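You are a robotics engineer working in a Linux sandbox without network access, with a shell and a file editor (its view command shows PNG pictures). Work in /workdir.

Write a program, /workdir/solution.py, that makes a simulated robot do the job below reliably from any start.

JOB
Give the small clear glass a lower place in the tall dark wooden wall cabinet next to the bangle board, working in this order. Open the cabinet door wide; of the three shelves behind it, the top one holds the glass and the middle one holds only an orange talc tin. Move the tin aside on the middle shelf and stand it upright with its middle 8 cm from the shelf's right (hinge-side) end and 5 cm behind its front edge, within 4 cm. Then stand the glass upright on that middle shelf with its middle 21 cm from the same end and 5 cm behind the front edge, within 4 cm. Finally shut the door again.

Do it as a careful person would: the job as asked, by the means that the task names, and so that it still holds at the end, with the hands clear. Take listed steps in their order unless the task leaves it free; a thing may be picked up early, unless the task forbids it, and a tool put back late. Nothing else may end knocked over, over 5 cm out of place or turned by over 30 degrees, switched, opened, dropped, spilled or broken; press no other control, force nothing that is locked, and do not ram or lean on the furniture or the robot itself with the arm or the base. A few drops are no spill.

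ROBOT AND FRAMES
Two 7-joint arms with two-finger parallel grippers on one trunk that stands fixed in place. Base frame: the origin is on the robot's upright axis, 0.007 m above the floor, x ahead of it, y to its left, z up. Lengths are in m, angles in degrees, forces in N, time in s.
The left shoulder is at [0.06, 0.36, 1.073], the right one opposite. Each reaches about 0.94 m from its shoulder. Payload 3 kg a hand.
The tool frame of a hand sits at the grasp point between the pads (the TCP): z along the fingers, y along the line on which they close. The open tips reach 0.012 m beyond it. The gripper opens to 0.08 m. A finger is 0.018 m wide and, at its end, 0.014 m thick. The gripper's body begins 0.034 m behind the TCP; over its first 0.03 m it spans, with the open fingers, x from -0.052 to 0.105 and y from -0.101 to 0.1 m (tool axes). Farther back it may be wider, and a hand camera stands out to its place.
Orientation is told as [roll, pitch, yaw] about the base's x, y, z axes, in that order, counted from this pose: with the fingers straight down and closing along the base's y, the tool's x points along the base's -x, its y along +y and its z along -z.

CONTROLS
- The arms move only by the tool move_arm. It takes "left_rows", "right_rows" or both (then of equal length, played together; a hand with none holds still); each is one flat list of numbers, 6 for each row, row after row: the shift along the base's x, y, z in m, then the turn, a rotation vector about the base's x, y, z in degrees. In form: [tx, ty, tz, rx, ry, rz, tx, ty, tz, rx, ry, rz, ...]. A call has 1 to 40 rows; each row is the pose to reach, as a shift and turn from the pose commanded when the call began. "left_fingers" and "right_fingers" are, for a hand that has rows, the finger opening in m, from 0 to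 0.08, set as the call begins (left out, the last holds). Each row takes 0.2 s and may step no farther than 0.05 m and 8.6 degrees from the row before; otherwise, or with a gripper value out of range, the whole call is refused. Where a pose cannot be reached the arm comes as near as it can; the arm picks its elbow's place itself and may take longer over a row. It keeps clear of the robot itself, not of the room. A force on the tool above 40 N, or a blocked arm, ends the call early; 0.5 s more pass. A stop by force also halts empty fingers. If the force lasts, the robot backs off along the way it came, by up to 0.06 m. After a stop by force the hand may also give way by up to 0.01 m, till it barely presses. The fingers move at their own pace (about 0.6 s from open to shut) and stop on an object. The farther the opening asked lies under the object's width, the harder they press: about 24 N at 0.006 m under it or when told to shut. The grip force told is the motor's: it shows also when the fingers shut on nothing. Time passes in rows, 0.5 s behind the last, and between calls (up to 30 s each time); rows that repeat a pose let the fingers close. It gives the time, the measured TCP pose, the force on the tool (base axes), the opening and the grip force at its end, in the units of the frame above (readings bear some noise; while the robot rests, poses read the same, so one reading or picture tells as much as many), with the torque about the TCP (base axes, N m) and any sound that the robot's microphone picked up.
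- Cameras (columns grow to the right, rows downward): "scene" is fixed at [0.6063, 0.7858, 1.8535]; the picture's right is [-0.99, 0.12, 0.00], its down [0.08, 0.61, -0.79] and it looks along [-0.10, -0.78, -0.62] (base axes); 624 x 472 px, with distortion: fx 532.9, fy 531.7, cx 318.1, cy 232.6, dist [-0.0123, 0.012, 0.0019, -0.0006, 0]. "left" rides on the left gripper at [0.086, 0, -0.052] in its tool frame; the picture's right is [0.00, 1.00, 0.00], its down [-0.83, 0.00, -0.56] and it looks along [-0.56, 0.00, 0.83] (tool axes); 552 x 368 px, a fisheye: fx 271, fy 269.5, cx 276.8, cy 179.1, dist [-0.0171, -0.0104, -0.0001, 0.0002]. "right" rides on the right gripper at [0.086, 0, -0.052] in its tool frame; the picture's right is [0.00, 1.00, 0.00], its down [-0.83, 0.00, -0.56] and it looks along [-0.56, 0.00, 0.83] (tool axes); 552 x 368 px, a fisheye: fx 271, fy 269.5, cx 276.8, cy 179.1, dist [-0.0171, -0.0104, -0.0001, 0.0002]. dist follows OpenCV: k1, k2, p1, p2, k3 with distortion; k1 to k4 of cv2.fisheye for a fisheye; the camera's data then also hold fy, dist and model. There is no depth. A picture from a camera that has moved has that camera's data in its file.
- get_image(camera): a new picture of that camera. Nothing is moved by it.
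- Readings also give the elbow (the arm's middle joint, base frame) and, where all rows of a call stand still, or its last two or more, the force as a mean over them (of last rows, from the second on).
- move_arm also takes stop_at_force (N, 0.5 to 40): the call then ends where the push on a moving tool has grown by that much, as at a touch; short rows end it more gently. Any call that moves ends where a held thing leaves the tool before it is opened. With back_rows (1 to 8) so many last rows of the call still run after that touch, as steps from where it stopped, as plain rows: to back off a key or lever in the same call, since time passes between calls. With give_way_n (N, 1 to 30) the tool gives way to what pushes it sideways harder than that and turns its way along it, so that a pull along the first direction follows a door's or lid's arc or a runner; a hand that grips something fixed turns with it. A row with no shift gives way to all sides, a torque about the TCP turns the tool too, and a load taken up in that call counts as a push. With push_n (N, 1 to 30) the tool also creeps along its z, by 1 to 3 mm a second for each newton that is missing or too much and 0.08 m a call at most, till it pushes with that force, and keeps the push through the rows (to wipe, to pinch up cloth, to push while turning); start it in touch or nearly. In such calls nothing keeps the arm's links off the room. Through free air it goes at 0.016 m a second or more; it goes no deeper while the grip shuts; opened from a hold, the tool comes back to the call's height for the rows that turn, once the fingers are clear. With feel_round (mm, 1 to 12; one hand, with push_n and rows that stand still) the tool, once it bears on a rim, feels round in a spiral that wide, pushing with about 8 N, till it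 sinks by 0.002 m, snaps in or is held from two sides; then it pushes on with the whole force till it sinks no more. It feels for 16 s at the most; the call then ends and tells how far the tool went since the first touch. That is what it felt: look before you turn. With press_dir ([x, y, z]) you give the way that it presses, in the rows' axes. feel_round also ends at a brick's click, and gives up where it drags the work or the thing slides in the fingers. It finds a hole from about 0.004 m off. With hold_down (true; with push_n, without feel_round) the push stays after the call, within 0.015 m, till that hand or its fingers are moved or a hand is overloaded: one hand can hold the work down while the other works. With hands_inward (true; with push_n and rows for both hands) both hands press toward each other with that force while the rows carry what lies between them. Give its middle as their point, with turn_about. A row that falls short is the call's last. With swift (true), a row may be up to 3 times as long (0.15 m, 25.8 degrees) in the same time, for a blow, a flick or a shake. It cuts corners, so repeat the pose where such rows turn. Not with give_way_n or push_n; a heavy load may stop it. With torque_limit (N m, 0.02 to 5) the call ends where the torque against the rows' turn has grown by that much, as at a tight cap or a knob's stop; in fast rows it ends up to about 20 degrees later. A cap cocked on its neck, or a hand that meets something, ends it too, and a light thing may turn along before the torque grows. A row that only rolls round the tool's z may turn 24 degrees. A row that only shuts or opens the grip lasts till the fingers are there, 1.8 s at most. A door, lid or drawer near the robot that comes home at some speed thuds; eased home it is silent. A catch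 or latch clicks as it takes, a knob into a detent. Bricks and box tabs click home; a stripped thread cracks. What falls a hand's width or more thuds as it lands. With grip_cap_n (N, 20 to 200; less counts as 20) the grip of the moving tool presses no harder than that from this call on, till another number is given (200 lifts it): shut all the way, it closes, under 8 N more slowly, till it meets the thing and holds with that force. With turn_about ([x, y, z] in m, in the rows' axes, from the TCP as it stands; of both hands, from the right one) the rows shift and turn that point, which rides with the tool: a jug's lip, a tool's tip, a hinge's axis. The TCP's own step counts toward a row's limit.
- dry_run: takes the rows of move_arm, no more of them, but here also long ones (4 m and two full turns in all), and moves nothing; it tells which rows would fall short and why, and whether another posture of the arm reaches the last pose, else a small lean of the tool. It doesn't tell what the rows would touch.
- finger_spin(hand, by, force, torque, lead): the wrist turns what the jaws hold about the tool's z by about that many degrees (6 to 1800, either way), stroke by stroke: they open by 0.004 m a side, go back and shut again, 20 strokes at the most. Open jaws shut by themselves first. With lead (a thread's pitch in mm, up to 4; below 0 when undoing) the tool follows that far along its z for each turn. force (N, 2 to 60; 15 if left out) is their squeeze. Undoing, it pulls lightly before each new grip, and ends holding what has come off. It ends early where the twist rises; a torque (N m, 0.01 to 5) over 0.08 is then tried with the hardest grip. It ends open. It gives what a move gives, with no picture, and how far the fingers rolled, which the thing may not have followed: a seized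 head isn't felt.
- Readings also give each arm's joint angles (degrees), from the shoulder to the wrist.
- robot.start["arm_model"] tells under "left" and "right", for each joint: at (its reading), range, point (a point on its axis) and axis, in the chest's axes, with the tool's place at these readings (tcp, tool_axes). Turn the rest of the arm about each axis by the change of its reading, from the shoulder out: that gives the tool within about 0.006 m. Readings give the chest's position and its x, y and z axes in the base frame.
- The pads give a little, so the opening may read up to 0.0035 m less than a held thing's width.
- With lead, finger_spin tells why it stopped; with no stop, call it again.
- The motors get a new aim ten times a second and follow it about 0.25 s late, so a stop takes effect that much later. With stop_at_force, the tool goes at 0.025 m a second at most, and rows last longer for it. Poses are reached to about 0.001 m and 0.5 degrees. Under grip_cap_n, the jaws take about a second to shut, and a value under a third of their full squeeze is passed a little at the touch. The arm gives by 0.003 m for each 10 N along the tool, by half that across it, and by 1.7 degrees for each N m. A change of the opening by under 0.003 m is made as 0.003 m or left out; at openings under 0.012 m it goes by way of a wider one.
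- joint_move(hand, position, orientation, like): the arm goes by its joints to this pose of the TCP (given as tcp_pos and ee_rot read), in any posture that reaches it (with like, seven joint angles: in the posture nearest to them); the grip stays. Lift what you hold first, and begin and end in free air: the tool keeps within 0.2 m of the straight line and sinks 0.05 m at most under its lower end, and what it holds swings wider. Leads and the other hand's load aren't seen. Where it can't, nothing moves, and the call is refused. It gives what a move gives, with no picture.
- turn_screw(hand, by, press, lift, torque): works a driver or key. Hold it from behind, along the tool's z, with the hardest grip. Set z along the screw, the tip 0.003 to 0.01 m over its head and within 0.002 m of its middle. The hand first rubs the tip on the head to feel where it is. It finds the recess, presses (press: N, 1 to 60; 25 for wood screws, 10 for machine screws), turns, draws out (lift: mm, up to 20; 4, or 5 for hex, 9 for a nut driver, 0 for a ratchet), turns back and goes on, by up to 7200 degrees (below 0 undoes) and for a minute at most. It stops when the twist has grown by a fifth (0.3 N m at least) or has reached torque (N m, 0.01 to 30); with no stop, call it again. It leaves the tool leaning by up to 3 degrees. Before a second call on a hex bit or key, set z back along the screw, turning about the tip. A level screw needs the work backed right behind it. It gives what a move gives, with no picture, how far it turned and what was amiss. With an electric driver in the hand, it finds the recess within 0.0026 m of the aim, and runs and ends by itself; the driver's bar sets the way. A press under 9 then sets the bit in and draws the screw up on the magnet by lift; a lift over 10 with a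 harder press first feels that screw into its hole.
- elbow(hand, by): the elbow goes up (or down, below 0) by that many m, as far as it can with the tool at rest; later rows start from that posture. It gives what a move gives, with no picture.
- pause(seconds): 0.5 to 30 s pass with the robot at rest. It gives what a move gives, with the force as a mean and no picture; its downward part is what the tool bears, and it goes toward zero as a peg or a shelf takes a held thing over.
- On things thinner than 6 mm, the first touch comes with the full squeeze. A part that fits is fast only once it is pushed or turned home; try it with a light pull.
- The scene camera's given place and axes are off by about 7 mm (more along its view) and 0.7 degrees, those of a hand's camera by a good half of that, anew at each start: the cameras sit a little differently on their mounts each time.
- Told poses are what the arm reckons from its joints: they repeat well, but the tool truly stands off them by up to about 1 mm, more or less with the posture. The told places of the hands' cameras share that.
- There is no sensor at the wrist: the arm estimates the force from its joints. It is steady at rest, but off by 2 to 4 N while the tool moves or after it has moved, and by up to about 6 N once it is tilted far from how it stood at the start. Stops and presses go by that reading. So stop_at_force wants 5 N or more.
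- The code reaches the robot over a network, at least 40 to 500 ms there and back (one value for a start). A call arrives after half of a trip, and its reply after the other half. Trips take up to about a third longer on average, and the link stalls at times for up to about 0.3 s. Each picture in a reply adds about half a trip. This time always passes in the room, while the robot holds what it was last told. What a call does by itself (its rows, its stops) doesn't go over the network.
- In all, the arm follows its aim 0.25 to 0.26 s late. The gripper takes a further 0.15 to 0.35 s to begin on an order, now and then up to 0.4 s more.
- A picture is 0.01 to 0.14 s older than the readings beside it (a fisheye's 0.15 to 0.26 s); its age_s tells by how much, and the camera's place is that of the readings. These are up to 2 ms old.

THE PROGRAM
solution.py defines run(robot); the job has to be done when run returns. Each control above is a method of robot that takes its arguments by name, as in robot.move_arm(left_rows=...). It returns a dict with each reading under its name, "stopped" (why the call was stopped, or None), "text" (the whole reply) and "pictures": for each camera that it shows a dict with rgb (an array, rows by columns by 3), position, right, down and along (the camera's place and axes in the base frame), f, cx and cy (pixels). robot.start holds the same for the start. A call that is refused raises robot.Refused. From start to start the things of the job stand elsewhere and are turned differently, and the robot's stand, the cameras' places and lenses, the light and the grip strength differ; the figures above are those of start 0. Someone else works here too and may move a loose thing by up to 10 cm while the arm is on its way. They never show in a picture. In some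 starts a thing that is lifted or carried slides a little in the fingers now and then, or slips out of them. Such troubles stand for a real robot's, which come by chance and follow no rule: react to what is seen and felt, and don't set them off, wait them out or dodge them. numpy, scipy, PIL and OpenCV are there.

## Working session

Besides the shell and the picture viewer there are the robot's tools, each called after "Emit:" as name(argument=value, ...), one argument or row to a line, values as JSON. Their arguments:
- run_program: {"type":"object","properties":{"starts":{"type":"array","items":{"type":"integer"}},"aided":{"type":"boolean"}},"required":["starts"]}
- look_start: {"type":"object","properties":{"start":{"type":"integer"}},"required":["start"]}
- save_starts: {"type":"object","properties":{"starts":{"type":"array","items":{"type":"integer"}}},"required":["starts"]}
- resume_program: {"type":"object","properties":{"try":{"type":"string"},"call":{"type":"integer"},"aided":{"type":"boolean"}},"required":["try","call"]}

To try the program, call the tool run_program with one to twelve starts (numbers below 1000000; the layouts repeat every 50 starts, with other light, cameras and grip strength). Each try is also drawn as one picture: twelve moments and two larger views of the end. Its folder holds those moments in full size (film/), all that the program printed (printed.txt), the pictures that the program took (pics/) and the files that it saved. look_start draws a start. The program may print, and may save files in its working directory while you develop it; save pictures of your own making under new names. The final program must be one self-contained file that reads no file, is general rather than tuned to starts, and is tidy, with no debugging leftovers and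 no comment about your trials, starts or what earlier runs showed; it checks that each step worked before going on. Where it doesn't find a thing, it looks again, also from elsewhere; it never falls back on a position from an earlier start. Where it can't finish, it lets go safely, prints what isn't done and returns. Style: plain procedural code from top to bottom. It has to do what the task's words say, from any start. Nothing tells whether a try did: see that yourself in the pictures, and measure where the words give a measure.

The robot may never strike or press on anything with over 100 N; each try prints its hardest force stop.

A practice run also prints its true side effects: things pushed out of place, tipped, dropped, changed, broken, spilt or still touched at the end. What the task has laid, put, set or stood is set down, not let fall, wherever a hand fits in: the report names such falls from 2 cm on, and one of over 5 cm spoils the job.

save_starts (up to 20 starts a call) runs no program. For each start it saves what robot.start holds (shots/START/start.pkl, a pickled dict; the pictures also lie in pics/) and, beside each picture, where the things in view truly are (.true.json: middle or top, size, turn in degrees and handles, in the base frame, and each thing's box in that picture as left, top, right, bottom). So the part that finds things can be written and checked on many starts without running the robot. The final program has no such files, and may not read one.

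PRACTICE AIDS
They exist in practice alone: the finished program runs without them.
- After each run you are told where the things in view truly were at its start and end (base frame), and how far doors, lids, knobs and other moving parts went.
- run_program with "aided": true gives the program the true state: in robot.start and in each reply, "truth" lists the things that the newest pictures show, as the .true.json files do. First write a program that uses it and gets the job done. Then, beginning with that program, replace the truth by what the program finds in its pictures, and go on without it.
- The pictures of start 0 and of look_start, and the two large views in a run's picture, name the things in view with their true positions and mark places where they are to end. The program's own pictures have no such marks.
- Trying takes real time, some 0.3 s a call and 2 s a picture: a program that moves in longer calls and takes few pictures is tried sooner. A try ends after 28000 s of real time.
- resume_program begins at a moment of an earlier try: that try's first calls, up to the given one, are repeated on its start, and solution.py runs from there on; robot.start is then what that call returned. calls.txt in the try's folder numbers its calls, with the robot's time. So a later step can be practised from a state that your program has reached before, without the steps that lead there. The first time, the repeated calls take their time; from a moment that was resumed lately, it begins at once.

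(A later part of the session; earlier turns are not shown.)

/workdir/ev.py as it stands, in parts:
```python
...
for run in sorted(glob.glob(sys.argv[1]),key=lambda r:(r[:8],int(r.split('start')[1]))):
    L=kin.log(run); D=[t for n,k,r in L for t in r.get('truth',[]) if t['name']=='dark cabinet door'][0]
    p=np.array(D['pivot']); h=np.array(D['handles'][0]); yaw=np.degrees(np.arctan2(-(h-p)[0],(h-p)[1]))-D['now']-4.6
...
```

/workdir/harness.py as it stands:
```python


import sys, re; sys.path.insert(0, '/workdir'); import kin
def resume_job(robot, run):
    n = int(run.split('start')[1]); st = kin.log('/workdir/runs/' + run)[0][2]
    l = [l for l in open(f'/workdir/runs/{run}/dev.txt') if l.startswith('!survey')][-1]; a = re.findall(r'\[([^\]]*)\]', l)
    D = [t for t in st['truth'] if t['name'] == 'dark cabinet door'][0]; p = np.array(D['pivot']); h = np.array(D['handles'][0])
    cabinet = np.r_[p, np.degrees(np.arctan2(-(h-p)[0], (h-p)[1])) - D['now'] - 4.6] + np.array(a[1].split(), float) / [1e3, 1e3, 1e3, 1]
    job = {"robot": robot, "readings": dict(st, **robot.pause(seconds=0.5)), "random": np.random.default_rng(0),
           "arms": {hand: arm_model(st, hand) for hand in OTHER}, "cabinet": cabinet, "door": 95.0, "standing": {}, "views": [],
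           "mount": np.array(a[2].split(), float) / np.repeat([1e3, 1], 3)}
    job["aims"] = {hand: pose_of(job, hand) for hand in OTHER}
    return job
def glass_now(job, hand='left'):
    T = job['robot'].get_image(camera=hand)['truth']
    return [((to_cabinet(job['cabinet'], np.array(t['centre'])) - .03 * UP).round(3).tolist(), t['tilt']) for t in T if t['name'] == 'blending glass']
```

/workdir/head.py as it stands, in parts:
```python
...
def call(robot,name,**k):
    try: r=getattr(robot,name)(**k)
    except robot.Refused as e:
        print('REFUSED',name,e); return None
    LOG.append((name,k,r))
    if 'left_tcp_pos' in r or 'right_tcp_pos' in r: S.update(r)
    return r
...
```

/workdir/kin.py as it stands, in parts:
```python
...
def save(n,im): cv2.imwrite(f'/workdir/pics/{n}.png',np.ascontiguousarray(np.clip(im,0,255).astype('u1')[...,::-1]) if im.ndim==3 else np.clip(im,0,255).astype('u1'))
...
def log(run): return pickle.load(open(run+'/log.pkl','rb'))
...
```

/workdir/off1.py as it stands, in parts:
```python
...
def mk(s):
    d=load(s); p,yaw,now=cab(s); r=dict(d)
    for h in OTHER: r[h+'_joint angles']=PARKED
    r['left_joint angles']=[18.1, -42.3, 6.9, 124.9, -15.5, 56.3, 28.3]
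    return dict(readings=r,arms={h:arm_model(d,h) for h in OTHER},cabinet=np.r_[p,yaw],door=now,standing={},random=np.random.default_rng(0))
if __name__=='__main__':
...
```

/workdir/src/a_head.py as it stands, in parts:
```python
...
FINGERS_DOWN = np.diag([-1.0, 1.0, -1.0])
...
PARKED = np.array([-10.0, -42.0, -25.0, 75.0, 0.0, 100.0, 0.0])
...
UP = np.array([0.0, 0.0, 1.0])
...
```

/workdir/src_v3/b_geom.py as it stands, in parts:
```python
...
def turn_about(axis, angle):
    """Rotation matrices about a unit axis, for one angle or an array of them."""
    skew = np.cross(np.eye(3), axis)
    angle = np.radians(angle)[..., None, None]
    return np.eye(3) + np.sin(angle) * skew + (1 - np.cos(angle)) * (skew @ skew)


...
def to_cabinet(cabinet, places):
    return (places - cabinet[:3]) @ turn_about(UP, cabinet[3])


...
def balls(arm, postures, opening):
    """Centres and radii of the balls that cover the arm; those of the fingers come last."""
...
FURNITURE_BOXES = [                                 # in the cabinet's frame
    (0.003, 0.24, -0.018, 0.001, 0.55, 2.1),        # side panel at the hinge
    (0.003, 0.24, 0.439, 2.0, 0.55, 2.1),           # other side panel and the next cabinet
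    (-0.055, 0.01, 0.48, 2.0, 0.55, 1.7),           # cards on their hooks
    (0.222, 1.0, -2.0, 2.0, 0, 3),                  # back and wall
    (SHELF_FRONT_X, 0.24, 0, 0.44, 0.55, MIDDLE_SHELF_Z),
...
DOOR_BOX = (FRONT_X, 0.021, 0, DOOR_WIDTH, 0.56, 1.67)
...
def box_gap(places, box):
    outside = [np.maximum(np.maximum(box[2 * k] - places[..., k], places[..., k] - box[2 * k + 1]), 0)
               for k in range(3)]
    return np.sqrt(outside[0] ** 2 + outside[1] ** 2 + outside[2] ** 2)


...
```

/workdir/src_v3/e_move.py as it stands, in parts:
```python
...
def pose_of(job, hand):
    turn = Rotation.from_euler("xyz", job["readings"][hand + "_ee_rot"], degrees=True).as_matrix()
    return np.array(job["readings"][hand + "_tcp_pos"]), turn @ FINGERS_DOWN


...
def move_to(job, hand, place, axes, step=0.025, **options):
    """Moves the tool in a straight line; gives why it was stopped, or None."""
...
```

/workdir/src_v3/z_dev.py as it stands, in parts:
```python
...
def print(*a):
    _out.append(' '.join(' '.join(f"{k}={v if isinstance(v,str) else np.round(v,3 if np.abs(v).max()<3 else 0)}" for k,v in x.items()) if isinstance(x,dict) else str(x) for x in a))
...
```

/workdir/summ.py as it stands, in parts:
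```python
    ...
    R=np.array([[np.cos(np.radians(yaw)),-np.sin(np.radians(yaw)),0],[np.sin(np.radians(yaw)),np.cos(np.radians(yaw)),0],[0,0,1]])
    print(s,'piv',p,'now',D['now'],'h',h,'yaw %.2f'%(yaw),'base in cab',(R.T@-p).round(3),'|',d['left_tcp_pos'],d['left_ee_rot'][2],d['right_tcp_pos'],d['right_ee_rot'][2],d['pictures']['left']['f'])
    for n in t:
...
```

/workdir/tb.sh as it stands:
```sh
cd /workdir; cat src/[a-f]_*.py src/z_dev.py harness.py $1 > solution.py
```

```bash
cd /workdir && sed -E "s/\('c tin'[^)]*\),? ?//g" runs/029_start13/dev.txt | awk '/^ +11[0-9] /,/^ +126 /' | cut -c1-420 | head -30; echo ...;  sed -E "s/\('c tin'[^)]*\),? ?//g" runs/029_start13/dev.txt | awk '/^ +177 /,/^ +184 /' | cut -c1-520 | head; echo; sed -E "s/\('c tin'[^)]*\),? ?//g" runs/029_start13/dev.txt | awk '/^!swung/,/^!carry/' | cut -c1-150 | head -60
```

```text
   110 picture 4 [('glass', [0.799, -0.176, 1.345], 0)]
see glass [0.121 0.086 1.32 ] 1.0 0.51 [6.7 6.1 0.7]
   111 move r 528.8 [0.8051, -0.1504, 1.3981] [-110  -39  102   72   10   36 -148] F [-0.2, -0.7, -1.6] w 0.0389 0.0 [107.6] 
   113 picture 5 [('glass', [0.799, -0.176, 1.345], 0)]
   114 move r 531.3 [0.805, -0.1505, 1.3797] [-108  -40  101   76   10   33 -148] F [-0.6, -0.3, -1.6] w 0.0389 0.1 [107.6] 
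   116 picture 6 [('glass', [0.799, -0.176, 1.345], 0)]
   117 move r 533.9 [0.805, -0.1506, 1.3798] [-108  -40  101   76   10   33 -148] F [-0.6, -0.2, -1.6] w 0.0389 0.0 [107.6] 
   118 move r 535.9 [0.805, -0.1505, 1.3798] [-108  -40  101   76   10   33 -148] F [-0.7, -0.1, -1.4] w 0.0199 0.1 [107.6] 
   119 move r 538.6 [0.805, -0.1505, 1.3798] [-108  -40  101   76   10   33 -148] F [-0.6, -0.1, -1.5] w 0.0043 19.0 [107.6] 
   121 picture 7 [('glass', [0.799, -0.176, 1.345], 0)]
   122 move r 541.5 [0.7862, -0.144, 1.3798] [-102  -39   97   80   10   32 -148] F [-1.1, -0.7, -1.0] w 0.0043 19.2 [107.6] ["stopped in row 2 (right hand): the force on the tool changed by as much as was asked; the commanded pose now lies on the row's lin"]
   123 move r 542.5 [0.8048, -0.1505, 1.3799] [-108  -40  101   76   11   32 -149] F [-0.7, -0.5, -1.0] w 0.0045 20.0 [107.6] 
   124 move r 544.1 [0.805, -0.151, 1.3797] [-108  -40  101   76   11   33 -149] F [-0.4, -0.9, -0.9] w 0.0205 0.2 [107.6] 
   125 move r 545.3 [0.8055, -0.1506, 1.3981] [-110  -40  102   72   11   35 -150] F [0.6, -0.6, -1.7] w 0.0205 0.2 [107.6] 
   127 picture 8 [('glass', [0.798, -0.178, 1.345], 0)]
   128 move r 551.6 [0.6654, -0.1079, 1.3982] [ -68  -40   72  100    6   33 -144] F [-0.7, -0.6, -1.0] w 0.0205 0.0 [107.6] 
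   130 picture 9 [('glass', [0.798, -0.178, 1.345], 0)]
   131 join r 554.9 [0.554, 0.168, 1.4149] [ -63  -42   86   85   -7   31 -155] F [-0.1, -0.2, -2.0] w 0.0205 0.2 [107.6] 
   132 join r 556.1 [0.3315, 0.3767, 1.4144] [ -57  -45   98   71  -16   29 -167] F [-1.2, 0.1, -4.9] w 0.0205 0.0 [107.6] 
   133 join r 558.1 [0.4234, 0.2433, 1.5522] [ -57  -43   82   71  -18   31 -155] F [-0.2, 0.6, -5.3] w 0.0205 0.1 [107.6] 
   134 join r 559.5 [0.4535, 0.0766, 1.6817] [ -57  -42   63   72  -18   33 -144] F [-1.1, -1.4, -2.8] w 0.0205 0.0 [107.6] 
   135 join r 561.5 [0.4182, -0.1031, 1.7885] [ -56  -42   44   72  -17   35 -133] F [-0.2, -0.7, -2.6] w 0.0205 0.0 [107.6] 
   136 join r 562.8 [0.3219, -0.2775, 1.8609] [ -58  -43   25   72  -13   37 -123] F [-2.1, 0.2, -1.9] w 0.0205 0.1 [107.6] 
   137 join r 564.3 [0.1768, -0.4274, 1.891] [ -58  -43    7   73  -13   39 -112] F [0.7, -2.0, -1.7] w 0.0205 0.0 [107.6] 
   138 join r 565.7 [0.1517, -0.4998, 1.8405] [-46 -43  -1  74 -10  54 -84] F [-1.1, -1.5, -1.3] w 0.0205 0.0 [107.6] 
   139 join r 567.1 [0.1494, -0.5593, 1.7738] [-33 -43  -9  74  -7  70 -56] F [-1.5, -0.9, 1.2] w 0.0205 0.1 [107.6] 
   140 join r 568.6 [0.163, -0.597, 1.6971] [-22 -43 -17  75  -3  84 -28] F [-0.7, -2.4, -0.8] w 0.0205 0.0 [107.6] 
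   141 join r 570.8 [0.1819, -0.6124, 1.6194] [-10 -42 -25  75   0 100   0] F [0.7, -0.2, 0.6] w 0.0205 0.0 [107.6] 
   142 join l 573.0 [0.2741, 0.6584, 1.5655] [  3 -32 -28  74 -18 102  -4] F [0.1, -2.3, 1.0] w 0.0799 0.1 [107.6] 
   143 join l 574.2 [0.3623, 0.663, 1.5345] [ 16 -23 -31  74 -38 105  -8] F [-1.3, -1.7, 0.1] w 0.0799 0.1 [107.6] 
...
   177 join r 651.4 [0.586, -0.11, 1.53] [ -65  -46   57   88   24   51 -139] F [0.6, -1.9, -1.4] w 0.0425 0.0 [107.6] 
   178 join r 652.6 [0.6714, -0.11, 1.3969] [ -76  -50   71   96   27   40 -158] F [0.4, -1.2, -0.5] w 0.0425 0.0 [107.6] 
replay 0.5605855639311776
   180 picture 12 [('glass', [0.798, -0.178, 1.345], 0)]
see glass [0.119 0.085 1.32 ] 1.0 0.53 [6.  6.8 0.7]
   181 move r 659.6 [0.7822, -0.1427, 1.3974] [-103  -46   90   74   27   41 -158] F [-0.4, -0.6, -1.7] w 0.0425 0.0 [107.6] ["stopped in row 7 (right hand): the force on the tool changed by as much as was asked; the commanded pose now lies on the row's lin"]
   182 move r 661.9 [0.671, -0.1107, 1.3966] [ -75  -48   72   96   26   40 -157] F [-0.5, -0.6, -0.7] w 0.0425 0.0 [107.6] 
   183 join r 663.4 [0.584, -0.0561, 1.5346] [ -66  -46   60   85   27   48 -134] F [-0.3, 0.1, -1.0] w 0.0425 0.2 [107.6] 
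   184 join r 664.8 [0.4721, -0.0309, 1.652] [ -56  -45   49   75   30   56 -110] F [0.4, 0.6, -2.4] w 0.0425 0.0 [107.6] 

!swung 106.88427408562686 true 107.6
!draw [0.115 0.08  1.32 ] take=-10.0 turn=25.0 early=0.0 x=0.058 y=0.141 away=-15.0 side=1.0 pitch=25.0 ahead=0.007 sweep=0.0 hand=right posture=[ -81
   29 move r 381.9 [0.3001, -0.3971, 1.1123] [-63 -26  13 152  46 122  31] F [1.2, 2.6, -4.3] w 0.0389 0.1 [107.6] 
   30 join r 384.7 [0.3475, -0.4309, 1.1339] [-59 -26  10 145  48 113   6] F [1.7, 1.8, -3.8] w 0.0389 0.1 [107.6] 
   31 join r 386.1 [0.3939, -0.4624, 1.1703] [-59 -26  12 138  51 106 -20] F [1.1, 0.8, -4.2] w 0.0389 0.0 [107.6] 
   32 join r 387.5 [0.4374, -0.4898, 1.2198] [-59 -26  13 130  54  99 -46] F [-0.2, -0.2, -5.9] w 0.0389 0.0 [107.6] 
   33 join r 388.9 [0.4741, -0.5088, 1.2822] [-66 -28  19 123  59  94 -74] F [0.9, 1.4, -3.7] w 0.0389 0.1 [107.6] 
   34 join r 390.3 [0.504, -0.5207, 1.3535] [-59 -28  15 117  60  84 -99] F [-0.4, 0.9, -3.0] w 0.0389 0.2 [107.6] 
   35 join r 392.3 [0.4347, -0.4835, 1.5944] [ -61  -37    9   99   67   81 -100] F [-0.5, 0.1, -2.5] w 0.0389 0.0 [107.6] 
   36 join r 393.6 [0.2999, -0.3353, 1.7743] [ -72  -47    4   81   81   84 -101] F [-0.6, -1.6, -2.9] w 0.0389 0.1 [107.6] 
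   37 join r 395.4 [0.3639, -0.2736, 1.7675] [-74 -47  15  75  72  78 -87] F [-0.6, -0.5, -3.3] w 0.0389 0.1 [107.6] 
   38 join r 396.6 [0.4346, -0.2189, 1.7474] [-80 -47  26  69  66  73 -73] F [-1.1, -0.5, -2.7] w 0.0389 0.1 [107.6] 
   39 join r 397.8 [0.4666, -0.144, 1.6951] [-86 -56  33  65  49  75 -74] F [-1.2, -0.9, -2.7] w 0.0389 0.1 [107.6] 
   40 join r 399.0 [0.4978, -0.0779, 1.6385] [-92 -65  37  61  35  76 -77] F [-0.6, -1.6, -1.6] w 0.0389 0.0 [107.6] 
   41 join r 400.5 [0.551, -0.0895, 1.5966] [-87 -64  46  71  35  67 -98] F [0.8, -1.2, -2.2] w 0.0389 0.0 [107.6] 
   42 join r 401.8 [0.5989, -0.098, 1.5418] [ -84  -63   53   80   38   59 -121] F [-0.8, -1.1, -0.3] w 0.0389 0.0 [107.6] 
   43 join r 403.0 [0.6377, -0.1027, 1.4742] [ -79  -58   62   89   34   48 -140] F [-1.3, -1.1, -2.0] w 0.0389 0.1 [107.6] 
!landed right [ -84.  -65.   58.   88.   46.   53. -146.] [ -78.6  -58.    62.1   89.    33.9   48.  -140.4]
   44 join r 404.2 [0.665, -0.1083, 1.3975] [ -74  -52   70   99   28   37 -158] F [-0.8, -0.1, -2.1] w 0.0389 0.0 [107.6] 
!landed right [ -81.  -65.   65.   97.   50.   45. -169.] [ -73.8  -51.7   70.1   98.8   27.5   36.8 -157.5]
   45 join r 405.8 [0.6639, -0.1129, 1.3994] [ -74  -53   69   99   29   38 -158] F [-0.3, 0.1, -1.2] w 0.0389 0.0 [107.6] 
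   46 join r 406.6 [0.6639, -0.1127, 1.3996] [ -73  -50   70   99   24   36 -155] F [-0.5, -0.2, -0.8] w 0.0389 0.1 [107.6] 
!landed right [ -79.  -61.   67.   97.   42.   42. -165.] [ -72.9  -49.9   70.2   99.    23.9   36.4 -155.3]
   47 join r 407.5 [0.6627, -0.115, 1.4007] [ -73  -50   70   99   24   37 -155] F [-0.5, -0.3, -1.7] w 0.0389 0.0 [107.6] 
   48 join r 408.4 [0.6632, -0.1157, 1.4018] [ -75  -54   69   98   31   39 -159] F [-0.4, -0.5, -1.1] w 0.0389 0.0 [107.6] 
   49 join r 409.4 [0.6633, -0.1132, 1.4003] [ -74  -51   70   99   26   37 -156] F [-0.7, -0.5, -0.6] w 0.0389 0.1 [107.6] 
!landed right [ -79.  -61.   66.   97.   43.   43. -166.] [ -73.6  -51.4   69.7   98.8   26.    37.3 -156.2]
   50 join r 410.3 [0.6634, -0.1147, 1.4003] [ -74  -51   70   99   26   37 -156] F [-0.4, -0.1, -1.0] w 0.0389 0.0 [107.6] 
   51 join r 411.2 [0.6624, -0.1161, 1.4014] [ -74  -53   69   99   28   38 -157] F [-0.2, -1.3, -1.6] w 0.0389 0.0 [107.6] 
   52 join r 412.1 [0.6623, -0.1148, 1.4012] [ -75  -55   68   98   31   39 -159] F [0.7, -1.7, -1.6] w 0.0389 0.0 [107.6] 
   53 join r 413.1 [0.6634, -0.1137, 1.4003] [ -74  -52   69   99   28   38 -157] F [0.1, -2.0, -1.2] w 0.0389 0.0 [107.6] 
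!landed right [ -78.  -61.   66.   97.   42.   42. -165.] [ -74.   -52.2   69.4   98.8   27.9   37.7 -157. ]
   54 join r 414.0 [0.6637, -0.111, 1.3992] [ -72  -49   70   99   22   36 -154] F [-0.1, -1.2, -1.4] w 0.0389 0.0 [107.6] 
!landed right [ -80.  -63.   66.   97.   46.   44. -167.] [ -72.3  -48.8   70.5   99.2   22.2   36.  -153.8]
   55 join r 416.4 [0.5854, -0.0935, 1.3265] [ -50  -38   62  108   18   52 -136] F [0.3, -0.8, -0.8] w 0.0389 0.0 [107.6] 
   56 join r 417.6 [0.4875, -0.0648, 1.226] [ -34  -33   56  116   25   70 -125] F [1.0, 0.0, -0.8] w 0.0389 0.0 [107.6] 
   57 join r 419.0 [0.3569, -0.0454, 1.1323] [ -10  -24   45  125   25   86 -110] F [0.8, -0.9, -0.7] w 0.0389 0.0 [107.6] 
   58 join r 420.3 [0.2109, -0.061, 1.0746] [  7 -17  39 133  27 104 -96] F [1.9, -0.3, 0.0] w 0.0389 0.0 [107.6] 
   59 join r 421.6 [0.0859, -0.1168, 1.0643] [ 26  -9  32 141  29 121 -82] F [1.5, 1.5, -0.6] w 0.0389 0.1 [107.6] 
   60 join r 422.8 [0.2114, -0.0248, 1.1306] [ 16 -19  29 128  35 104 -81] F [2.3, -0.6, -2.1] w 0.0389 0.0 [107.6] 
   61 join r 423.9 [0.3365, 0.0033, 1.2892] [  6 -28  26 115  41  88 -81] F [2.3, 0.6, -3.3] w 0.0389 0.0 [107.6] 
   62 join r 425.1 [0.3811, -0.0351, 1.5082] [ -4 -37  24 102  46  72 -80] F [1.4, 0.6, -3.6] w 0.0389 0.1 [107.6] 
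   63 join r 426.2 [0.2965, -0.0891, 1.72] [-17 -47  21  90  53  56 -81] F [2.1, 1.5, -2.9] w 0.0389 0.0 [107.6] 
   64 join r 427.6 [0.243, -0.3689, 1.8193] [-35 -47   1  82  47  54 -80] F [-0.1, -0.3, -3.5] w 0.0389 0.1 [107.6] 
   65 join r 429.6 [0.0044, -0.5228, 1.851] [-52 -48 -18  76  36  50 -78] F [-0.8, -1.4, -1.8] w 0.0389 0.1 [107.6] 
   66 join r 431.0 [0.0762, -0.575, 1.7843] [-36 -46 -20  76  22  66 -51] F [0.0, -1.0, -1.0] w 0.0389 0.0 [107.6] 
   67 join r 433.1 [0.1388, -0.6037, 1.7027] [-23 -44 -23  75  12  83 -26] F [-0.4, 0.5, -0.3] w 0.0389 0.1 [107.6] 
   68 join r 434.5 [0.1819, -0.6125, 1.6196] [-10 -42 -25  75   0 100   0] F [0.2, -0.7, -1.8] w 0.0389 0.1 [107.6] 
   69 join l 436.8 [0.2089, 0.6576, 1.6534] [  6 -34 -33  60  -8 101  -1] F [0.0, -1.4, 0.1] w 0.0799 0.2 [107.6] 
   70 join l 438.0 [0.2461, 0.6735, 1.6884] [ 22 -26 -42  44 -17 102  -3] F [-0.4, -2.0, -0.3] w 0.0799 0.1 [107.6] 
   71 join l 439.5 [0.2725, 0.6514, 1.728] [ 39 -18 -50  29 -25 102  -4] F [1.6, -1.9, -1.0] w 0.0799 0.1 [107.6] 
   72 join l 440.8 [0.2709, 0.5941, 1.7718] [ 53 -10 -56  15 -33 103  -5] F [0.3, -1.1, 0.0] w 0.0799 0.1 [107.6] 
   73 join l 442.1 [0.4205, 0.5241, 1.7317] [ 60  -8 -52  33 -43  98 -11] F [0.1, -1.6, 0.4] w 0.0799 0.0 [107.6] 
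   74 join l 443.4 [0.5421, 0.4118, 1.6573] [ 60  -5 -43  52 -50  91 -17] F [0.3, -1.7, -0.6] w 0.0799 0.1 [107.6] 
   75 join l 445.5 [0.615, 0.2746, 1.5499] [ 62  -3 -35  70 -57  85 -24] F [0.1, -1.5, -0.4] w 0.0799 0.0 [107.6] 
   76 join l 446.9 [0.629, 0.1353, 1.4104] [ 65  -1 -27  89 -66  79 -30] F [0.3, -2.4, 0.3] w 0.0799 0.0 [107.6] 
   77 join l 449.0 [0.5841, 0.0256, 1.2497] [ 68   1 -20 108 -74  73 -36] F [0.4, -2.6, -1.3] w 0.0799 0.2 [107.6] 
   78 join l 450.4 [0.61, -0.0177, 1.2038] [ 79   5 -35 114 -96  55 -39] F [2.4, -2.1, -0.6] w 0.0799 0.0 [107.6] 
   79 join l 451.7 [0.5959, -0.0425, 1.1182] [  76    8  -35  120 -118   39  -43] F [2.1, -1.9, 0.2] w 0.0799 0.1 [107.6] 
   81 picture 2 [('glass', [0.799, -0.176, 1.345], 0)]
```

```bash
cd /workdir && for r in 030_start24 031_start7; do sed -E "s/\('c tin'[^)]*\),? ?//g" runs/$r/dev.txt | awk '/^!draw/{c++} c==1' | cut -c1-150 | head -18; done;  sed -E "s/\('c tin'[^)]*\),? ?//g" runs/031_start7/dev.txt | awk '/^replay/{c++} c==1' | cut -c1-150 | head -18
```

```text
!draw [0.077 0.045 1.32 ] take=-16.0 turn=37.0 early=0.026 x=0.058 y=0.14 away=0.0 side=1.0 pitch=21.0 ahead=0.005 sweep=0.034 hand=left posture=[  57
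   10 move l 343.0 [0.5455, 0.0011, 1.4842] [ -75   23  134  101  -93   58 -101] F [-1.0, -0.9, 3.3] w 0.0798 0.1 [95.2] 
   11 join l 344.7 [0.592, -0.018, 1.425] [ -60   21  115   99  -88   54 -104] F [-1.2, 0.2, 3.2] w 0.0798 0.2 [95.2] 
   12 join l 346.2 [0.6249, -0.0339, 1.3781] [ -46   18   97   96  -81   49 -107] F [0.0, -0.8, 2.3] w 0.0798 0.0 [95.2] 
   13 join l 347.8 [0.6499, -0.0436, 1.3481] [ -32   16   80   93  -77   45 -108] F [-1.6, 1.6, 4.3] w 0.0798 0.1 [95.2] 
   14 join l 349.4 [0.6679, -0.0485, 1.341] [ -15   13   58   90  -70   40 -112] F [-1.7, -0.4, 2.0] w 0.0798 0.1 [95.2] 
   15 join l 350.6 [0.6443, -0.0293, 1.421] [ -20    4   59   90  -61   35 -117] F [-2.1, -0.6, 3.1] w 0.0798 0.0 [95.2] 
   16 join l 351.9 [0.6086, -0.0215, 1.4946] [ -22   -5   56   89  -53   32 -122] F [0.0, -1.4, 4.0] w 0.0798 0.1 [95.2] 
   17 join l 353.2 [0.5627, -0.0243, 1.558] [ -29  -15   58   89  -43   27 -126] F [-0.7, 0.1, 3.6] w 0.0798 0.0 [95.2] 
   18 join l 354.6 [0.5091, -0.0401, 1.6098] [ -34  -25   58   88  -34   22 -132] F [-1.4, -1.9, 4.5] w 0.0798 0.0 [95.2] 
   19 join l 355.9 [0.4515, -0.0662, 1.6472] [ -36  -34   56   88  -29   18 -134] F [1.5, -0.8, 5.9] w 0.0798 0.0 [95.2] 
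   20 join l 357.3 [0.4523, 0.0067, 1.6841] [ -19  -28   41   89  -29   19 -135] F [-1.6, -1.6, 6.0] w 0.0798 0.1 [95.2] 
   21 join l 358.9 [0.498, 0.0507, 1.6653] [   2  -20   25   91  -35   20 -133] F [-0.7, -0.7, 4.2] w 0.0798 0.0 [95.2] 
   22 join l 360.4 [0.5604, 0.0482, 1.6006] [  20  -14   10   92  -38   21 -132] F [-1.5, 0.6, 5.0] w 0.0798 0.1 [95.2] 
   23 join l 361.9 [0.6074, 0.0055, 1.5067] [  36   -6   -3   94  -42   21 -131] F [-3.1, -0.8, 3.2] w 0.0798 0.1 [95.2] 
   24 join l 363.4 [0.6217, -0.0586, 1.4042] [  37    1    0   96  -46   22 -130] F [-1.7, 0.1, 2.9] w 0.0798 0.0 [95.2] 
!landed left [  57.    1.  -21.   96.  -46.   22. -130.] [  36.6    0.6   -0.1   95.7  -46.2   22.5 -129.5]
   25 join l 364.7 [0.622, -0.0584, 1.4041] [  37    1    0   96  -46   22 -130] F [-1.7, 0.2, 3.8] w 0.0798 0.1 [95.2] 
!draw [0.072 0.055 1.32 ] take=-11.0 turn=24.0 early=0.0 x=0.058 y=0.135 away=-2.407 side=1.0 pitch=21.0 ahead=0.007 sweep=0.03 hand=left posture=[  -
   10 move l 276.4 [0.5892, 0.0802, 1.4836] [ -74   32  130  104  -99   60 -104] F [2.5, 0.1, 1.1] w 0.0801 0.1 [95.4] 
   11 join l 277.8 [0.635, 0.0805, 1.4439] [ -72   25  120  100  -94   55 -108] F [1.8, 0.5, 0.4] w 0.0801 0.0 [95.4] 
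   12 join l 278.9 [0.672, 0.0961, 1.4239] [ -71   16  111   97  -87   49 -112] F [0.6, -1.0, 0.4] w 0.0801 0.0 [95.4] 
   13 join l 280.0 [0.699, 0.1188, 1.4274] [ -69    8  101   93  -81   44 -116] F [2.3, 0.9, 0.3] w 0.0801 0.1 [95.4] 
   14 join l 281.1 [0.7137, 0.1452, 1.4546] [ -72   -3   92   90  -72   35 -120] F [1.7, -0.9, -0.1] w 0.0801 0.1 [95.4] 
   15 join l 282.6 [0.7029, 0.1125, 1.4388] [ -52   -1   75   92  -67   33 -123] F [-0.3, 0.7, 0.6] w 0.0801 0.0 [95.4] 
   16 join l 283.9 [0.6911, 0.0813, 1.4248] [ -31   -1   56   94  -60   29 -125] F [3.5, -1.4, 0.0] w 0.0801 0.0 [95.4] 
   17 join l 285.3 [0.6796, 0.0521, 1.4132] [ -30   -1   56   96  -52   24 -128] F [1.7, -1.8, -1.3] w 0.0801 0.0 [95.4] 
   18 join l 287.0 [0.6661, 0.0247, 1.4031] [ -28   -2   56   98  -44   20 -131] F [1.6, -0.7, 1.5] w 0.0801 0.0 [95.4] 
!landed left [  -0.   -1.   29.   98.  -45.   21. -130.] [ -27.8   -1.6   55.5   98.1  -43.8   20.4 -131.1]
   19 join l 288.1 [0.6662, 0.0248, 1.4031] [ -28   -2   56   98  -44   20 -131] F [1.6, -0.9, 1.5] w 0.0801 0.1 [95.4] 
   20 join l 289.5 [0.6662, 0.0247, 1.404] [ -28   -2   56   98  -44   20 -131] F [1.0, -1.2, 1.4] w 0.0801 0.2 [95.4] 
!landed left [  -9.   -1.   38.   98.  -45.   21. -131.] [ -27.8   -1.6   55.5   98.   -43.7   20.5 -131.3]
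   21 join l 290.6 [0.6662, 0.0247, 1.404] [ -28   -2   56   98  -44   20 -131] F [1.2, -1.1, 1.1] w 0.0801 0.1 [95.4] 
   22 join l 291.8 [0.6661, 0.0257, 1.4041] [ -28   -2   55   98  -43   20 -132] F [0.6, -1.9, 1.7] w 0.0801 0.1 [95.4] 
!landed left [ -14.   -1.   42.   98.  -44.   21. -131.] [ -27.8   -1.8   55.4   98.2  -43.3   20.3 -131.6]
   23 join l 293.3 [0.6662, 0.0247, 1.4042] [ -28   -2   56   98  -44   20 -131] F [1.0, -1.0, 1.4] w 0.0801 0.0 [95.4] 
replay 0.4793480498558305
   45 picture 4 [('glass', [0.762, -0.054, 1.349], 0), ]
see glass [0.072 0.055 1.32 ] 1.0 0.6 [ 0.9 -0.6  0.9]
   46 move l 345.4 [0.7535, -0.0349, 1.3836] [ 156  -50  -99   74  -78   16 -150] F [1.5, 0.8, -0.1] w 0.0801 0.0 [95.4] 
   48 picture 5 [('glass', [0.762, -0.054, 1.349], 0), ]
   49 move l 348.1 [0.7528, -0.0353, 1.3661] [ 156  -49 -101   76  -81   14 -147] F [0.9, -0.3, 0.2] w 0.0801 0.1 [95.4] 
   51 picture 6 [('glass', [0.762, -0.054, 1.349], 0), ]
   52 move l 352.7 [0.7528, -0.0352, 1.3659] [ 156  -49 -100   76  -81   14 -147] F [0.9, -0.3, 0.1] w 0.0411 0.1 [95.4] 
   53 move l 354.9 [0.7528, -0.0352, 1.3659] [ 156  -49 -100   76  -81   14 -147] F [1.0, -0.2, -0.1] w 0.0211 0.1 [95.4] 
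   54 move l 357.2 [0.7528, -0.0352, 1.3659] [ 156  -49 -100   76  -81   14 -147] F [0.8, -0.3, 0.1] w 0.0 6.0 [95.4] 
   56 picture 7 [('glass', [0.784, -0.063, 1.349], 0), ]
   57 move l 360.1 [0.736, -0.0211, 1.366] [ 151  -41 -103   82  -87   12 -132] F [1.3, -0.8, -0.8] w 0.0 6.3 [95.4] 
   59 picture 8 [('glass', [0.784, -0.063, 1.349], 0), ]
   60 move l 364.4 [0.7317, 0.0275, 1.3663] [ 151  -22 -109   88 -100   42  -94] F [2.7, -1.4, 0.8] w 0.0 6.3 [95.4] 
   62 picture 9 [('glass', [0.784, -0.063, 1.349], 0), ]
   63 move l 368.1 [0.7317, 0.0273, 1.3663] [ 151  -22 -109   88 -100   42  -94] F [2.9, -1.5, 0.9] w 0.0801 0.1 [95.4] 
   64 move l 369.4 [0.7317, 0.0269, 1.3837] [ 151  -22 -108   86  -98   43  -98] F [1.9, -0.5, 0.8] w 0.0801 0.0 [95.4] 
   66 picture 10 [('glass', [0.784, -0.063, 1.349], 0), ]
```

```bash
cd /workdir && cat > g1.py <<'E'
import sys,kin,numpy as np
from off1 import *
L=kin.log('runs/029_start13'); job=mk(13); L0=kin.log('runs/020_start13')
D=[t for t in L0[0][2]['truth'] if t['name']=='dark cabinet door'][0]; p=np.array(D['pivot']); h=np.array(D['handles'][0])
c=np.r_[p,np.degrees(np.arctan2(-(h-p)[0],(h-p)[1]))-D['now']-4.6]; job['cabinet']=c; job['door']=107.6
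job['readings']['left_joint angles']=PARKED
print(D)
arm=job['arms']['right']
for i in (111,114,122,181,237):
    n,k,r=L[i]; q=np.array(r['right_joint angles'])
    A=Rotation.from_euler('xyz',r['right_ee_rot'],degrees=True).as_matrix()@FINGERS_DOWN
    tcp=to_cabinet(c,np.array(r['right_tcp_pos'])); Ac=turn_about(UP,-c[3])@A
    print(i,tcp,np.degrees(np.arctan2(Ac[1,2],Ac[0,2])),r['right_torque'],r['text'][-330:].replace('\n',' | ') if i==181 else '')
    cs,rad=balls(arm,q[None],r['right_grip_width']); ins=to_cabinet(c,cs)[0]; od=ins@turn_about(UP,107.6)
    g=box_gap(od,DOOR_BOX)-rad; o=np.argsort(g)[:4]; print('   door',o,g[o]*1e3, 'links',np.argmin(g[:26]),g[:26].min()*1e3)
    for bi,b in enumerate(FURNITURE_BOXES):
        g=box_gap(ins,b)-rad
        if g.min()<.03: print('   box',bi,g.argmin(),g.min()*1e3)
    for z in(-.034,-.07,-.11): print('   edge',tcp+Ac@[0,.1,z],tcp+Ac@[0,-.1,z])
E
python g1.py; grep -E '^!(survey|rough)' runs/020_start13/dev.txt; ls runs/029_start13/pics | head -30
```

```text
{'name': 'dark cabinet door', 'centre': [0.638, -0.024, 1.107], 'handles': [[0.555, 0.13, 1.065]], 'moves': 'turns', 'axis': [0.0, 0.0, 1.0], 'pivot': [0.676, -0.241, -0.005], 'now': 20.6, 'shut_open': [0.0, 110.0]}
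111 [0.117 0.106 1.403] -9.714035471574006 [0.25, -0.09, 0.0] 
   door [43 39 47 12] [ 8.001 11.056 15.5   20.323] links 12 20.32313299943487
   box 0 46 12.264313678389705
   edge [0.069 0.013 1.417] [0.103 0.21  1.418]
   edge [0.037 0.018 1.432] [0.071 0.215 1.432]
   edge [0.001 0.024 1.448] [0.035 0.221 1.449]
114 [0.117 0.106 1.385] -9.714471306819323 [0.21, -0.11, 0.13] 
   door [43 39 47 12] [ 6.69   9.706 14.73  26.922] links 12 26.9223727300072
   box 0 46 10.299398076637281
   edge [0.069 0.013 1.398] [0.103 0.21  1.399]
   edge [0.037 0.018 1.413] [0.071 0.215 1.414]
   edge [0.001 0.024 1.43 ] [0.035 0.221 1.431]
122 [0.097 0.11  1.385] -9.814035471574 [0.44, -0.14, -0.1] 
   door [47 39 43 38] [ 5.004  5.502  7.779 14.794] links 12 44.77446796496763
   box 0 46 14.95122059269558
   edge [0.05  0.017 1.399] [0.084 0.214 1.399]
   edge [0.017 0.022 1.413] [0.052 0.219 1.414]
   edge [-0.019  0.028  1.43 ] [0.016 0.226 1.431]
181 [0.093 0.111 1.402] -9.815280948813239 [0.32, -0.13, 0.07] ints allow a turn about the tool's z of: [290.0, -70.0] | chest position: [-0.0001, 0.0002, 1.0731] | chest axes: [[1.0, 0.0, 0.0], [0.0, 1.0, -0.0001], [0.0, 0.0001, 1.0]] | stopped in row 7 (right hand): the force on the tool changed by as much as was asked; the commanded pose now lies on the row's line, as far along as the tool got
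   door [47 39 43 38] [ 5.321  5.777  8.929 13.537] links 23 61.91291232293644
   box 0 46 15.743573500176005
   edge [0.047 0.017 1.419] [0.08  0.214 1.418]
   edge [0.015 0.023 1.435] [0.049 0.22  1.435]
   edge [-0.02   0.029  1.454] [0.014 0.226 1.453]
237 [0.091 0.112 1.402] -9.2169539247702 [0.33, 0.04, 0.02] 
   door [47 39 43 38] [ 5.024  5.544  9.049 12.836] links 23 61.81702129205871
   box 0 46 16.090324890021027
   edge [0.045 0.018 1.418] [0.077 0.215 1.418]
   edge [0.014 0.023 1.435] [0.046 0.22  1.435]
   edge [-0.021  0.029  1.454] [0.011 0.226 1.453]
!rough [-13.9   7.2   5.   -0.2] 0.8
!survey [6, 4, 0, 0] [-0.6 -0.1  5.   0.1] [-6.3536 -1.0216  1.2578  0.0519 -0.0058  0.1095]
!survey [6, 7, 3, 2] [-0.5 -0.   0.7  0.1] [-6.6199 -1.5914  0.9922  0.0102  0.0107  0.1507]
254_left.json
254_left.png
258_left.json
258_left.png
336_left.json
336_left.png
343_left.json
343_left.png
367_right.json
367_right.png
370_right.json
370_right.png
373_right.json
373_right.png
378_right.json
378_right.png
384_right.json
384_right.png
388_right.json
388_right.png
413_left.json
413_left.png
418_left.json
418_left.png
440_right.json
440_right.png
463_left.json
463_left.png
469_left.json
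469_left.png
```

```bash
cd /workdir && cat >> g1.py <<'E'
for i,(n,k,r) in enumerate(L[:300]):
    T=[(to_cabinet(c,np.array(t['centre'])).round(3).tolist(),t.get('tilt'),t.get('turn')) for t in r.get('truth') or [] if t['name']=='body spray can' and to_cabinet(c,np.array(t['centre']))[1]<.29]
    if T and n=='get_image': print(i,T)
for i in (111,122,181,237): print(i,L[i-1][2].get('time'),L[i][2]['time'],np.reshape(L[i][1]['right_rows'],(-1,6))[:,0])
E
python g1.py | tail -24; python - <<'E'
from PIL import Image
a=[Image.open(f'/workdir/runs/029_start13/pics/{n}_right.png') for n in (367,370,378,388)]
W=Image.new('RGB',(1104,736))
for i,x in enumerate(a): W.paste(x,(i%2*552,i//2*368))
W.save('/workdir/pics/r029.png')
E
```

```text
81 [([0.064, 0.247, 1.405], 0, None)]
88 [([0.064, 0.247, 1.405], 0, None)]
110 [([0.064, 0.247, 1.405], 0, None)]
113 [([0.064, 0.247, 1.405], 0, None)]
116 [([0.064, 0.247, 1.405], 0, None)]
121 [([0.064, 0.247, 1.405], 0, None)]
127 [([0.064, 0.247, 1.405], 0, None)]
130 [([0.064, 0.247, 1.405], 0, None)]
154 [([0.064, 0.247, 1.405], 0, None)]
159 [([0.064, 0.247, 1.405], 0, None)]
180 [([0.064, 0.247, 1.405], 0, None)]
202 [([0.064, 0.247, 1.405], 0, None)]
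207 [([0.064, 0.247, 1.405], 0, None)]
236 [([0.064, 0.247, 1.405], 0, None)]
260 [([0.064, 0.247, 1.405], 0, None)]
267 [([0.064, 0.247, 1.405], 0, None)]
288 [([0.064, 0.247, 1.405], 0, None)]
291 [([0.064, 0.247, 1.405], 0, None)]
294 [([0.064, 0.247, 1.405], 0, None)]
299 [([0.064, 0.247, 1.405], 0, None)]
111 None 528.8 [0.003 0.013 0.029 0.048 0.07  0.091 0.11  0.126 0.136 0.139]
122 None 541.5 [-0.008 -0.027 -0.046 -0.054]
181 None 659.6 [0.004 0.016 0.034 0.056 0.08  0.102 0.12  0.132 0.136]
237 None 771.5 [0.003 0.013 0.029 0.048 0.069 0.091 0.11  0.125 0.135 0.138]
```

View /workdir/pics/r029.png

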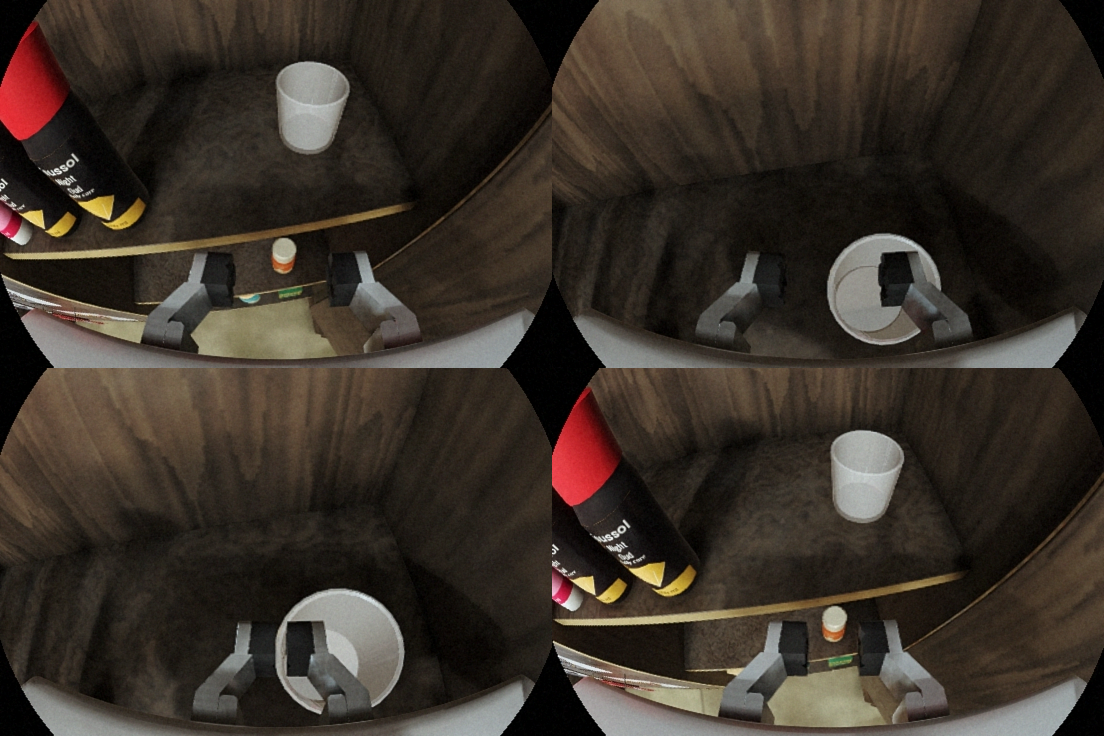

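```bash
cd /workdir && grep -n -E ' (652.6|659.6) s' runs/029_start13/calls.txt; cat > t3.py <<'E'
def _run(robot):
    job = resume_job(robot, '020_start13'); hand = 'right'
    L = kin.log('/workdir/runs/029_start13'); d = np.reshape(L[181][1]['right_rows'], (-1, 6))[-1, :3]; d /= np.linalg.norm(d)
    place, axes = job['aims'][hand]
    for s in np.r_[0.04, 0.07, np.arange(0.085, 0.14, 0.005)]:
        st = move_to(job, hand, place + s * d, axes, stop_at_force=20); r = job['readings']
        print('!!', round(s, 3), to_cabinet(job['cabinet'], pose_of(job, hand)[0]), r['right_force'], r['right_torque'], np.round(r['right_joint angles'], 1), st)
    for k in range(4):
        st = move_to(job, hand, place + (0.05 if k % 2 == 0 else 0.14) * d, axes, stop_at_force=8); print('!!', to_cabinet(job['cabinet'], pose_of(job, hand)[0]), st)
E
sh tb.sh t3.py
```

```text
392:392 652.6 s joint_move
395:395 659.6 s move_arm
```

Emit:
resume_program(
  try="029_start13",
  call=392,
  aided=true,
)

```text
start 13: the program ran to its end; ended at 674 s after 19 calls; force stops 0; side effects: none; picture: runs/033_start13/film.png
truly, at the start (base frame, m): dark cabinet door middle [0.638, -0.024, 1.107], turned to 20.6 degrees (shut 0.0, open 110.0); talc tin middle [0.776, -0.032, 1.008], turned -97.0 degrees; dark cabinet middle shelf top [0.83, -0.039, 0.945], turned -97.0 degrees; blending glass middle [0.756, -0.111, 1.345], turned -97.0 degrees; necklace card middle [0.735, 0.315, 1.238], turned -97.0 degrees; hair clip card middle [0.756, 0.494, 1.238], turned -97.0 degrees; earring card middle [0.735, 0.315, 1.508], turned -97.0 degrees; necklace card middle [0.756, 0.494, 1.508], turned -97.0 degrees; body spray can middle [0.778, 0.069, 1.4], turned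 -98.0 degrees; necklace card middle [0.757, 0.697, 1.378], turned -97.0 degrees; necklace card middle [0.765, 0.695, 1.234], turned -97.0 degrees; necklace card middle [0.735, 0.315, 0.938], turned -97.0 degrees; body spray can middle [0.77, -0.004, 1.4], turned -94.0 degrees
truly, at the end (base frame, m): dark cabinet door middle [0.458, -0.268, 1.107], turned to 107.6 degrees (shut 0.0, open 110.0); talc tin middle [0.769, -0.15, 1.008], turned -124.0 degrees; dark cabinet middle shelf top [0.83, -0.039, 0.945], turned -97.0 degrees; blending glass middle [0.798, -0.178, 1.345], turned -90.0 degrees; body spray can middle [0.77, -0.004, 1.4], turned -94.0 degrees; body spray can middle [0.778, 0.069, 1.4], turned -98.0 degrees; face wash tube middle [0.779, 0.143, 1.39], turned -101.0 degrees
truly, parts that move: dark cabinet door turns from 0 (shut) to 110 (open) degrees: 20.6 at the start, 20.6 to 107.6 on the way, 107.6 at the end; turntable switch slides from 0 (shut) to 2 (open) mm: -0 at the start, -0 to -0 on the way, -0 at the end; turntable plate turns from 0 (shut) to 360 (open) degrees: -0 at the start, -0 to -0 on the way, -0 at the end
!! 0.04 [0.019 0.123 1.401] [0.0, -1.2, -2.1] [0.3, -0.12, 0.06] [ -83.8  -47.1   77.2   89.8   26.4   39.7 -157.7] None
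!! 0.07 [0.049 0.117 1.401] [-0.5, 0.1, -1.2] [0.2, -0.15, -0.01] [ -91.2  -46.6   81.6   84.3   27.5   40.  -158.4] None
!! 0.085 [0.063 0.115 1.401] [-0.7, -1.2, -1.7] [0.18, -0.02, 0.14] [ -94.9  -46.3   84.1   81.4   27.4   40.2 -158.4] None
!! 0.09 [0.068 0.114 1.401] [-0.7, -0.8, -1.8] [0.17, 0.07, -0.03] [ -96.3  -46.2   85.    80.3   27.4   40.3 -158.3] None
!! 0.095 [0.073 0.113 1.401] [-0.7, -1.1, -1.4] [0.18, -0.13, 0.25] [ -97.6  -46.2   85.9   79.2   27.5   40.5 -158.3] None
!! 0.1 [0.078 0.113 1.401] [-2.0, -0.6, -1.4] [0.11, -0.17, 0.07] [ -98.9  -46.2   86.7   78.2   27.5   40.5 -158.3] None
!! 0.105 [0.083 0.112 1.402] [-2.1, -0.8, -1.9] [0.11, -0.22, 0.18] [-100.3  -46.2   87.6   76.9   27.5   40.9 -158.2] None
!! 0.11 [0.088 0.111 1.401] [-1.6, -0.3, -1.3] [0.05, -0.02, 0.11] [-101.7  -46.3   88.4   75.7   27.6   41.1 -158.1] None
!! 0.115 [0.093 0.11  1.401] [-1.4, 0.6, -0.9] [0.13, 0.08, -0.05] [-103.2  -46.5   89.2   74.3   27.6   41.5 -157.9] None
!! 0.12 [0.098 0.11  1.401] [-1.1, 0.9, -0.8] [0.11, -0.16, -0.01] [-104.5  -46.6   90.    73.3   27.7   41.6 -157.9] None
!! 0.125 [0.103 0.109 1.401] [-0.3, -0.1, -0.4] [0.15, 0.05, -0.05] [-105.9  -46.6   90.9   72.1   27.9   41.7 -158. ] None
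!! 0.13 [0.108 0.108 1.401] [-0.6, -1.1, -0.8] [0.08, -0.03, -0.05] [-107.4  -46.6   91.9   70.8   28.    41.9 -158.1] None
!! 0.135 [0.113 0.107 1.401] [-1.3, -0.5, -0.5] [0.37, -0.09, -0.06] [-109.   -46.7   92.9   69.3   28.2   42.3 -158.1] None
!! 0.14 [0.118 0.106 1.401] [-1.4, -0.4, -0.4] [0.26, 0.06, 0.13] [-110.5  -46.9   93.6   67.9   28.3   42.6 -158. ] None
!! [0.094 0.111 1.401] stopped in row 3 (right hand): the force on the tool changed by as much as was asked; the commanded pose now lies on the row's line, as far along as the tool got
!! [0.118 0.105 1.401] None
!! [0.107 0.107 1.4  ] stopped in row 2 (right hand): the force on the tool changed by as much as was asked; the commanded pose now lies on the row's line, as far along as the tool got
!! [0.118 0.105 1.402] None
```

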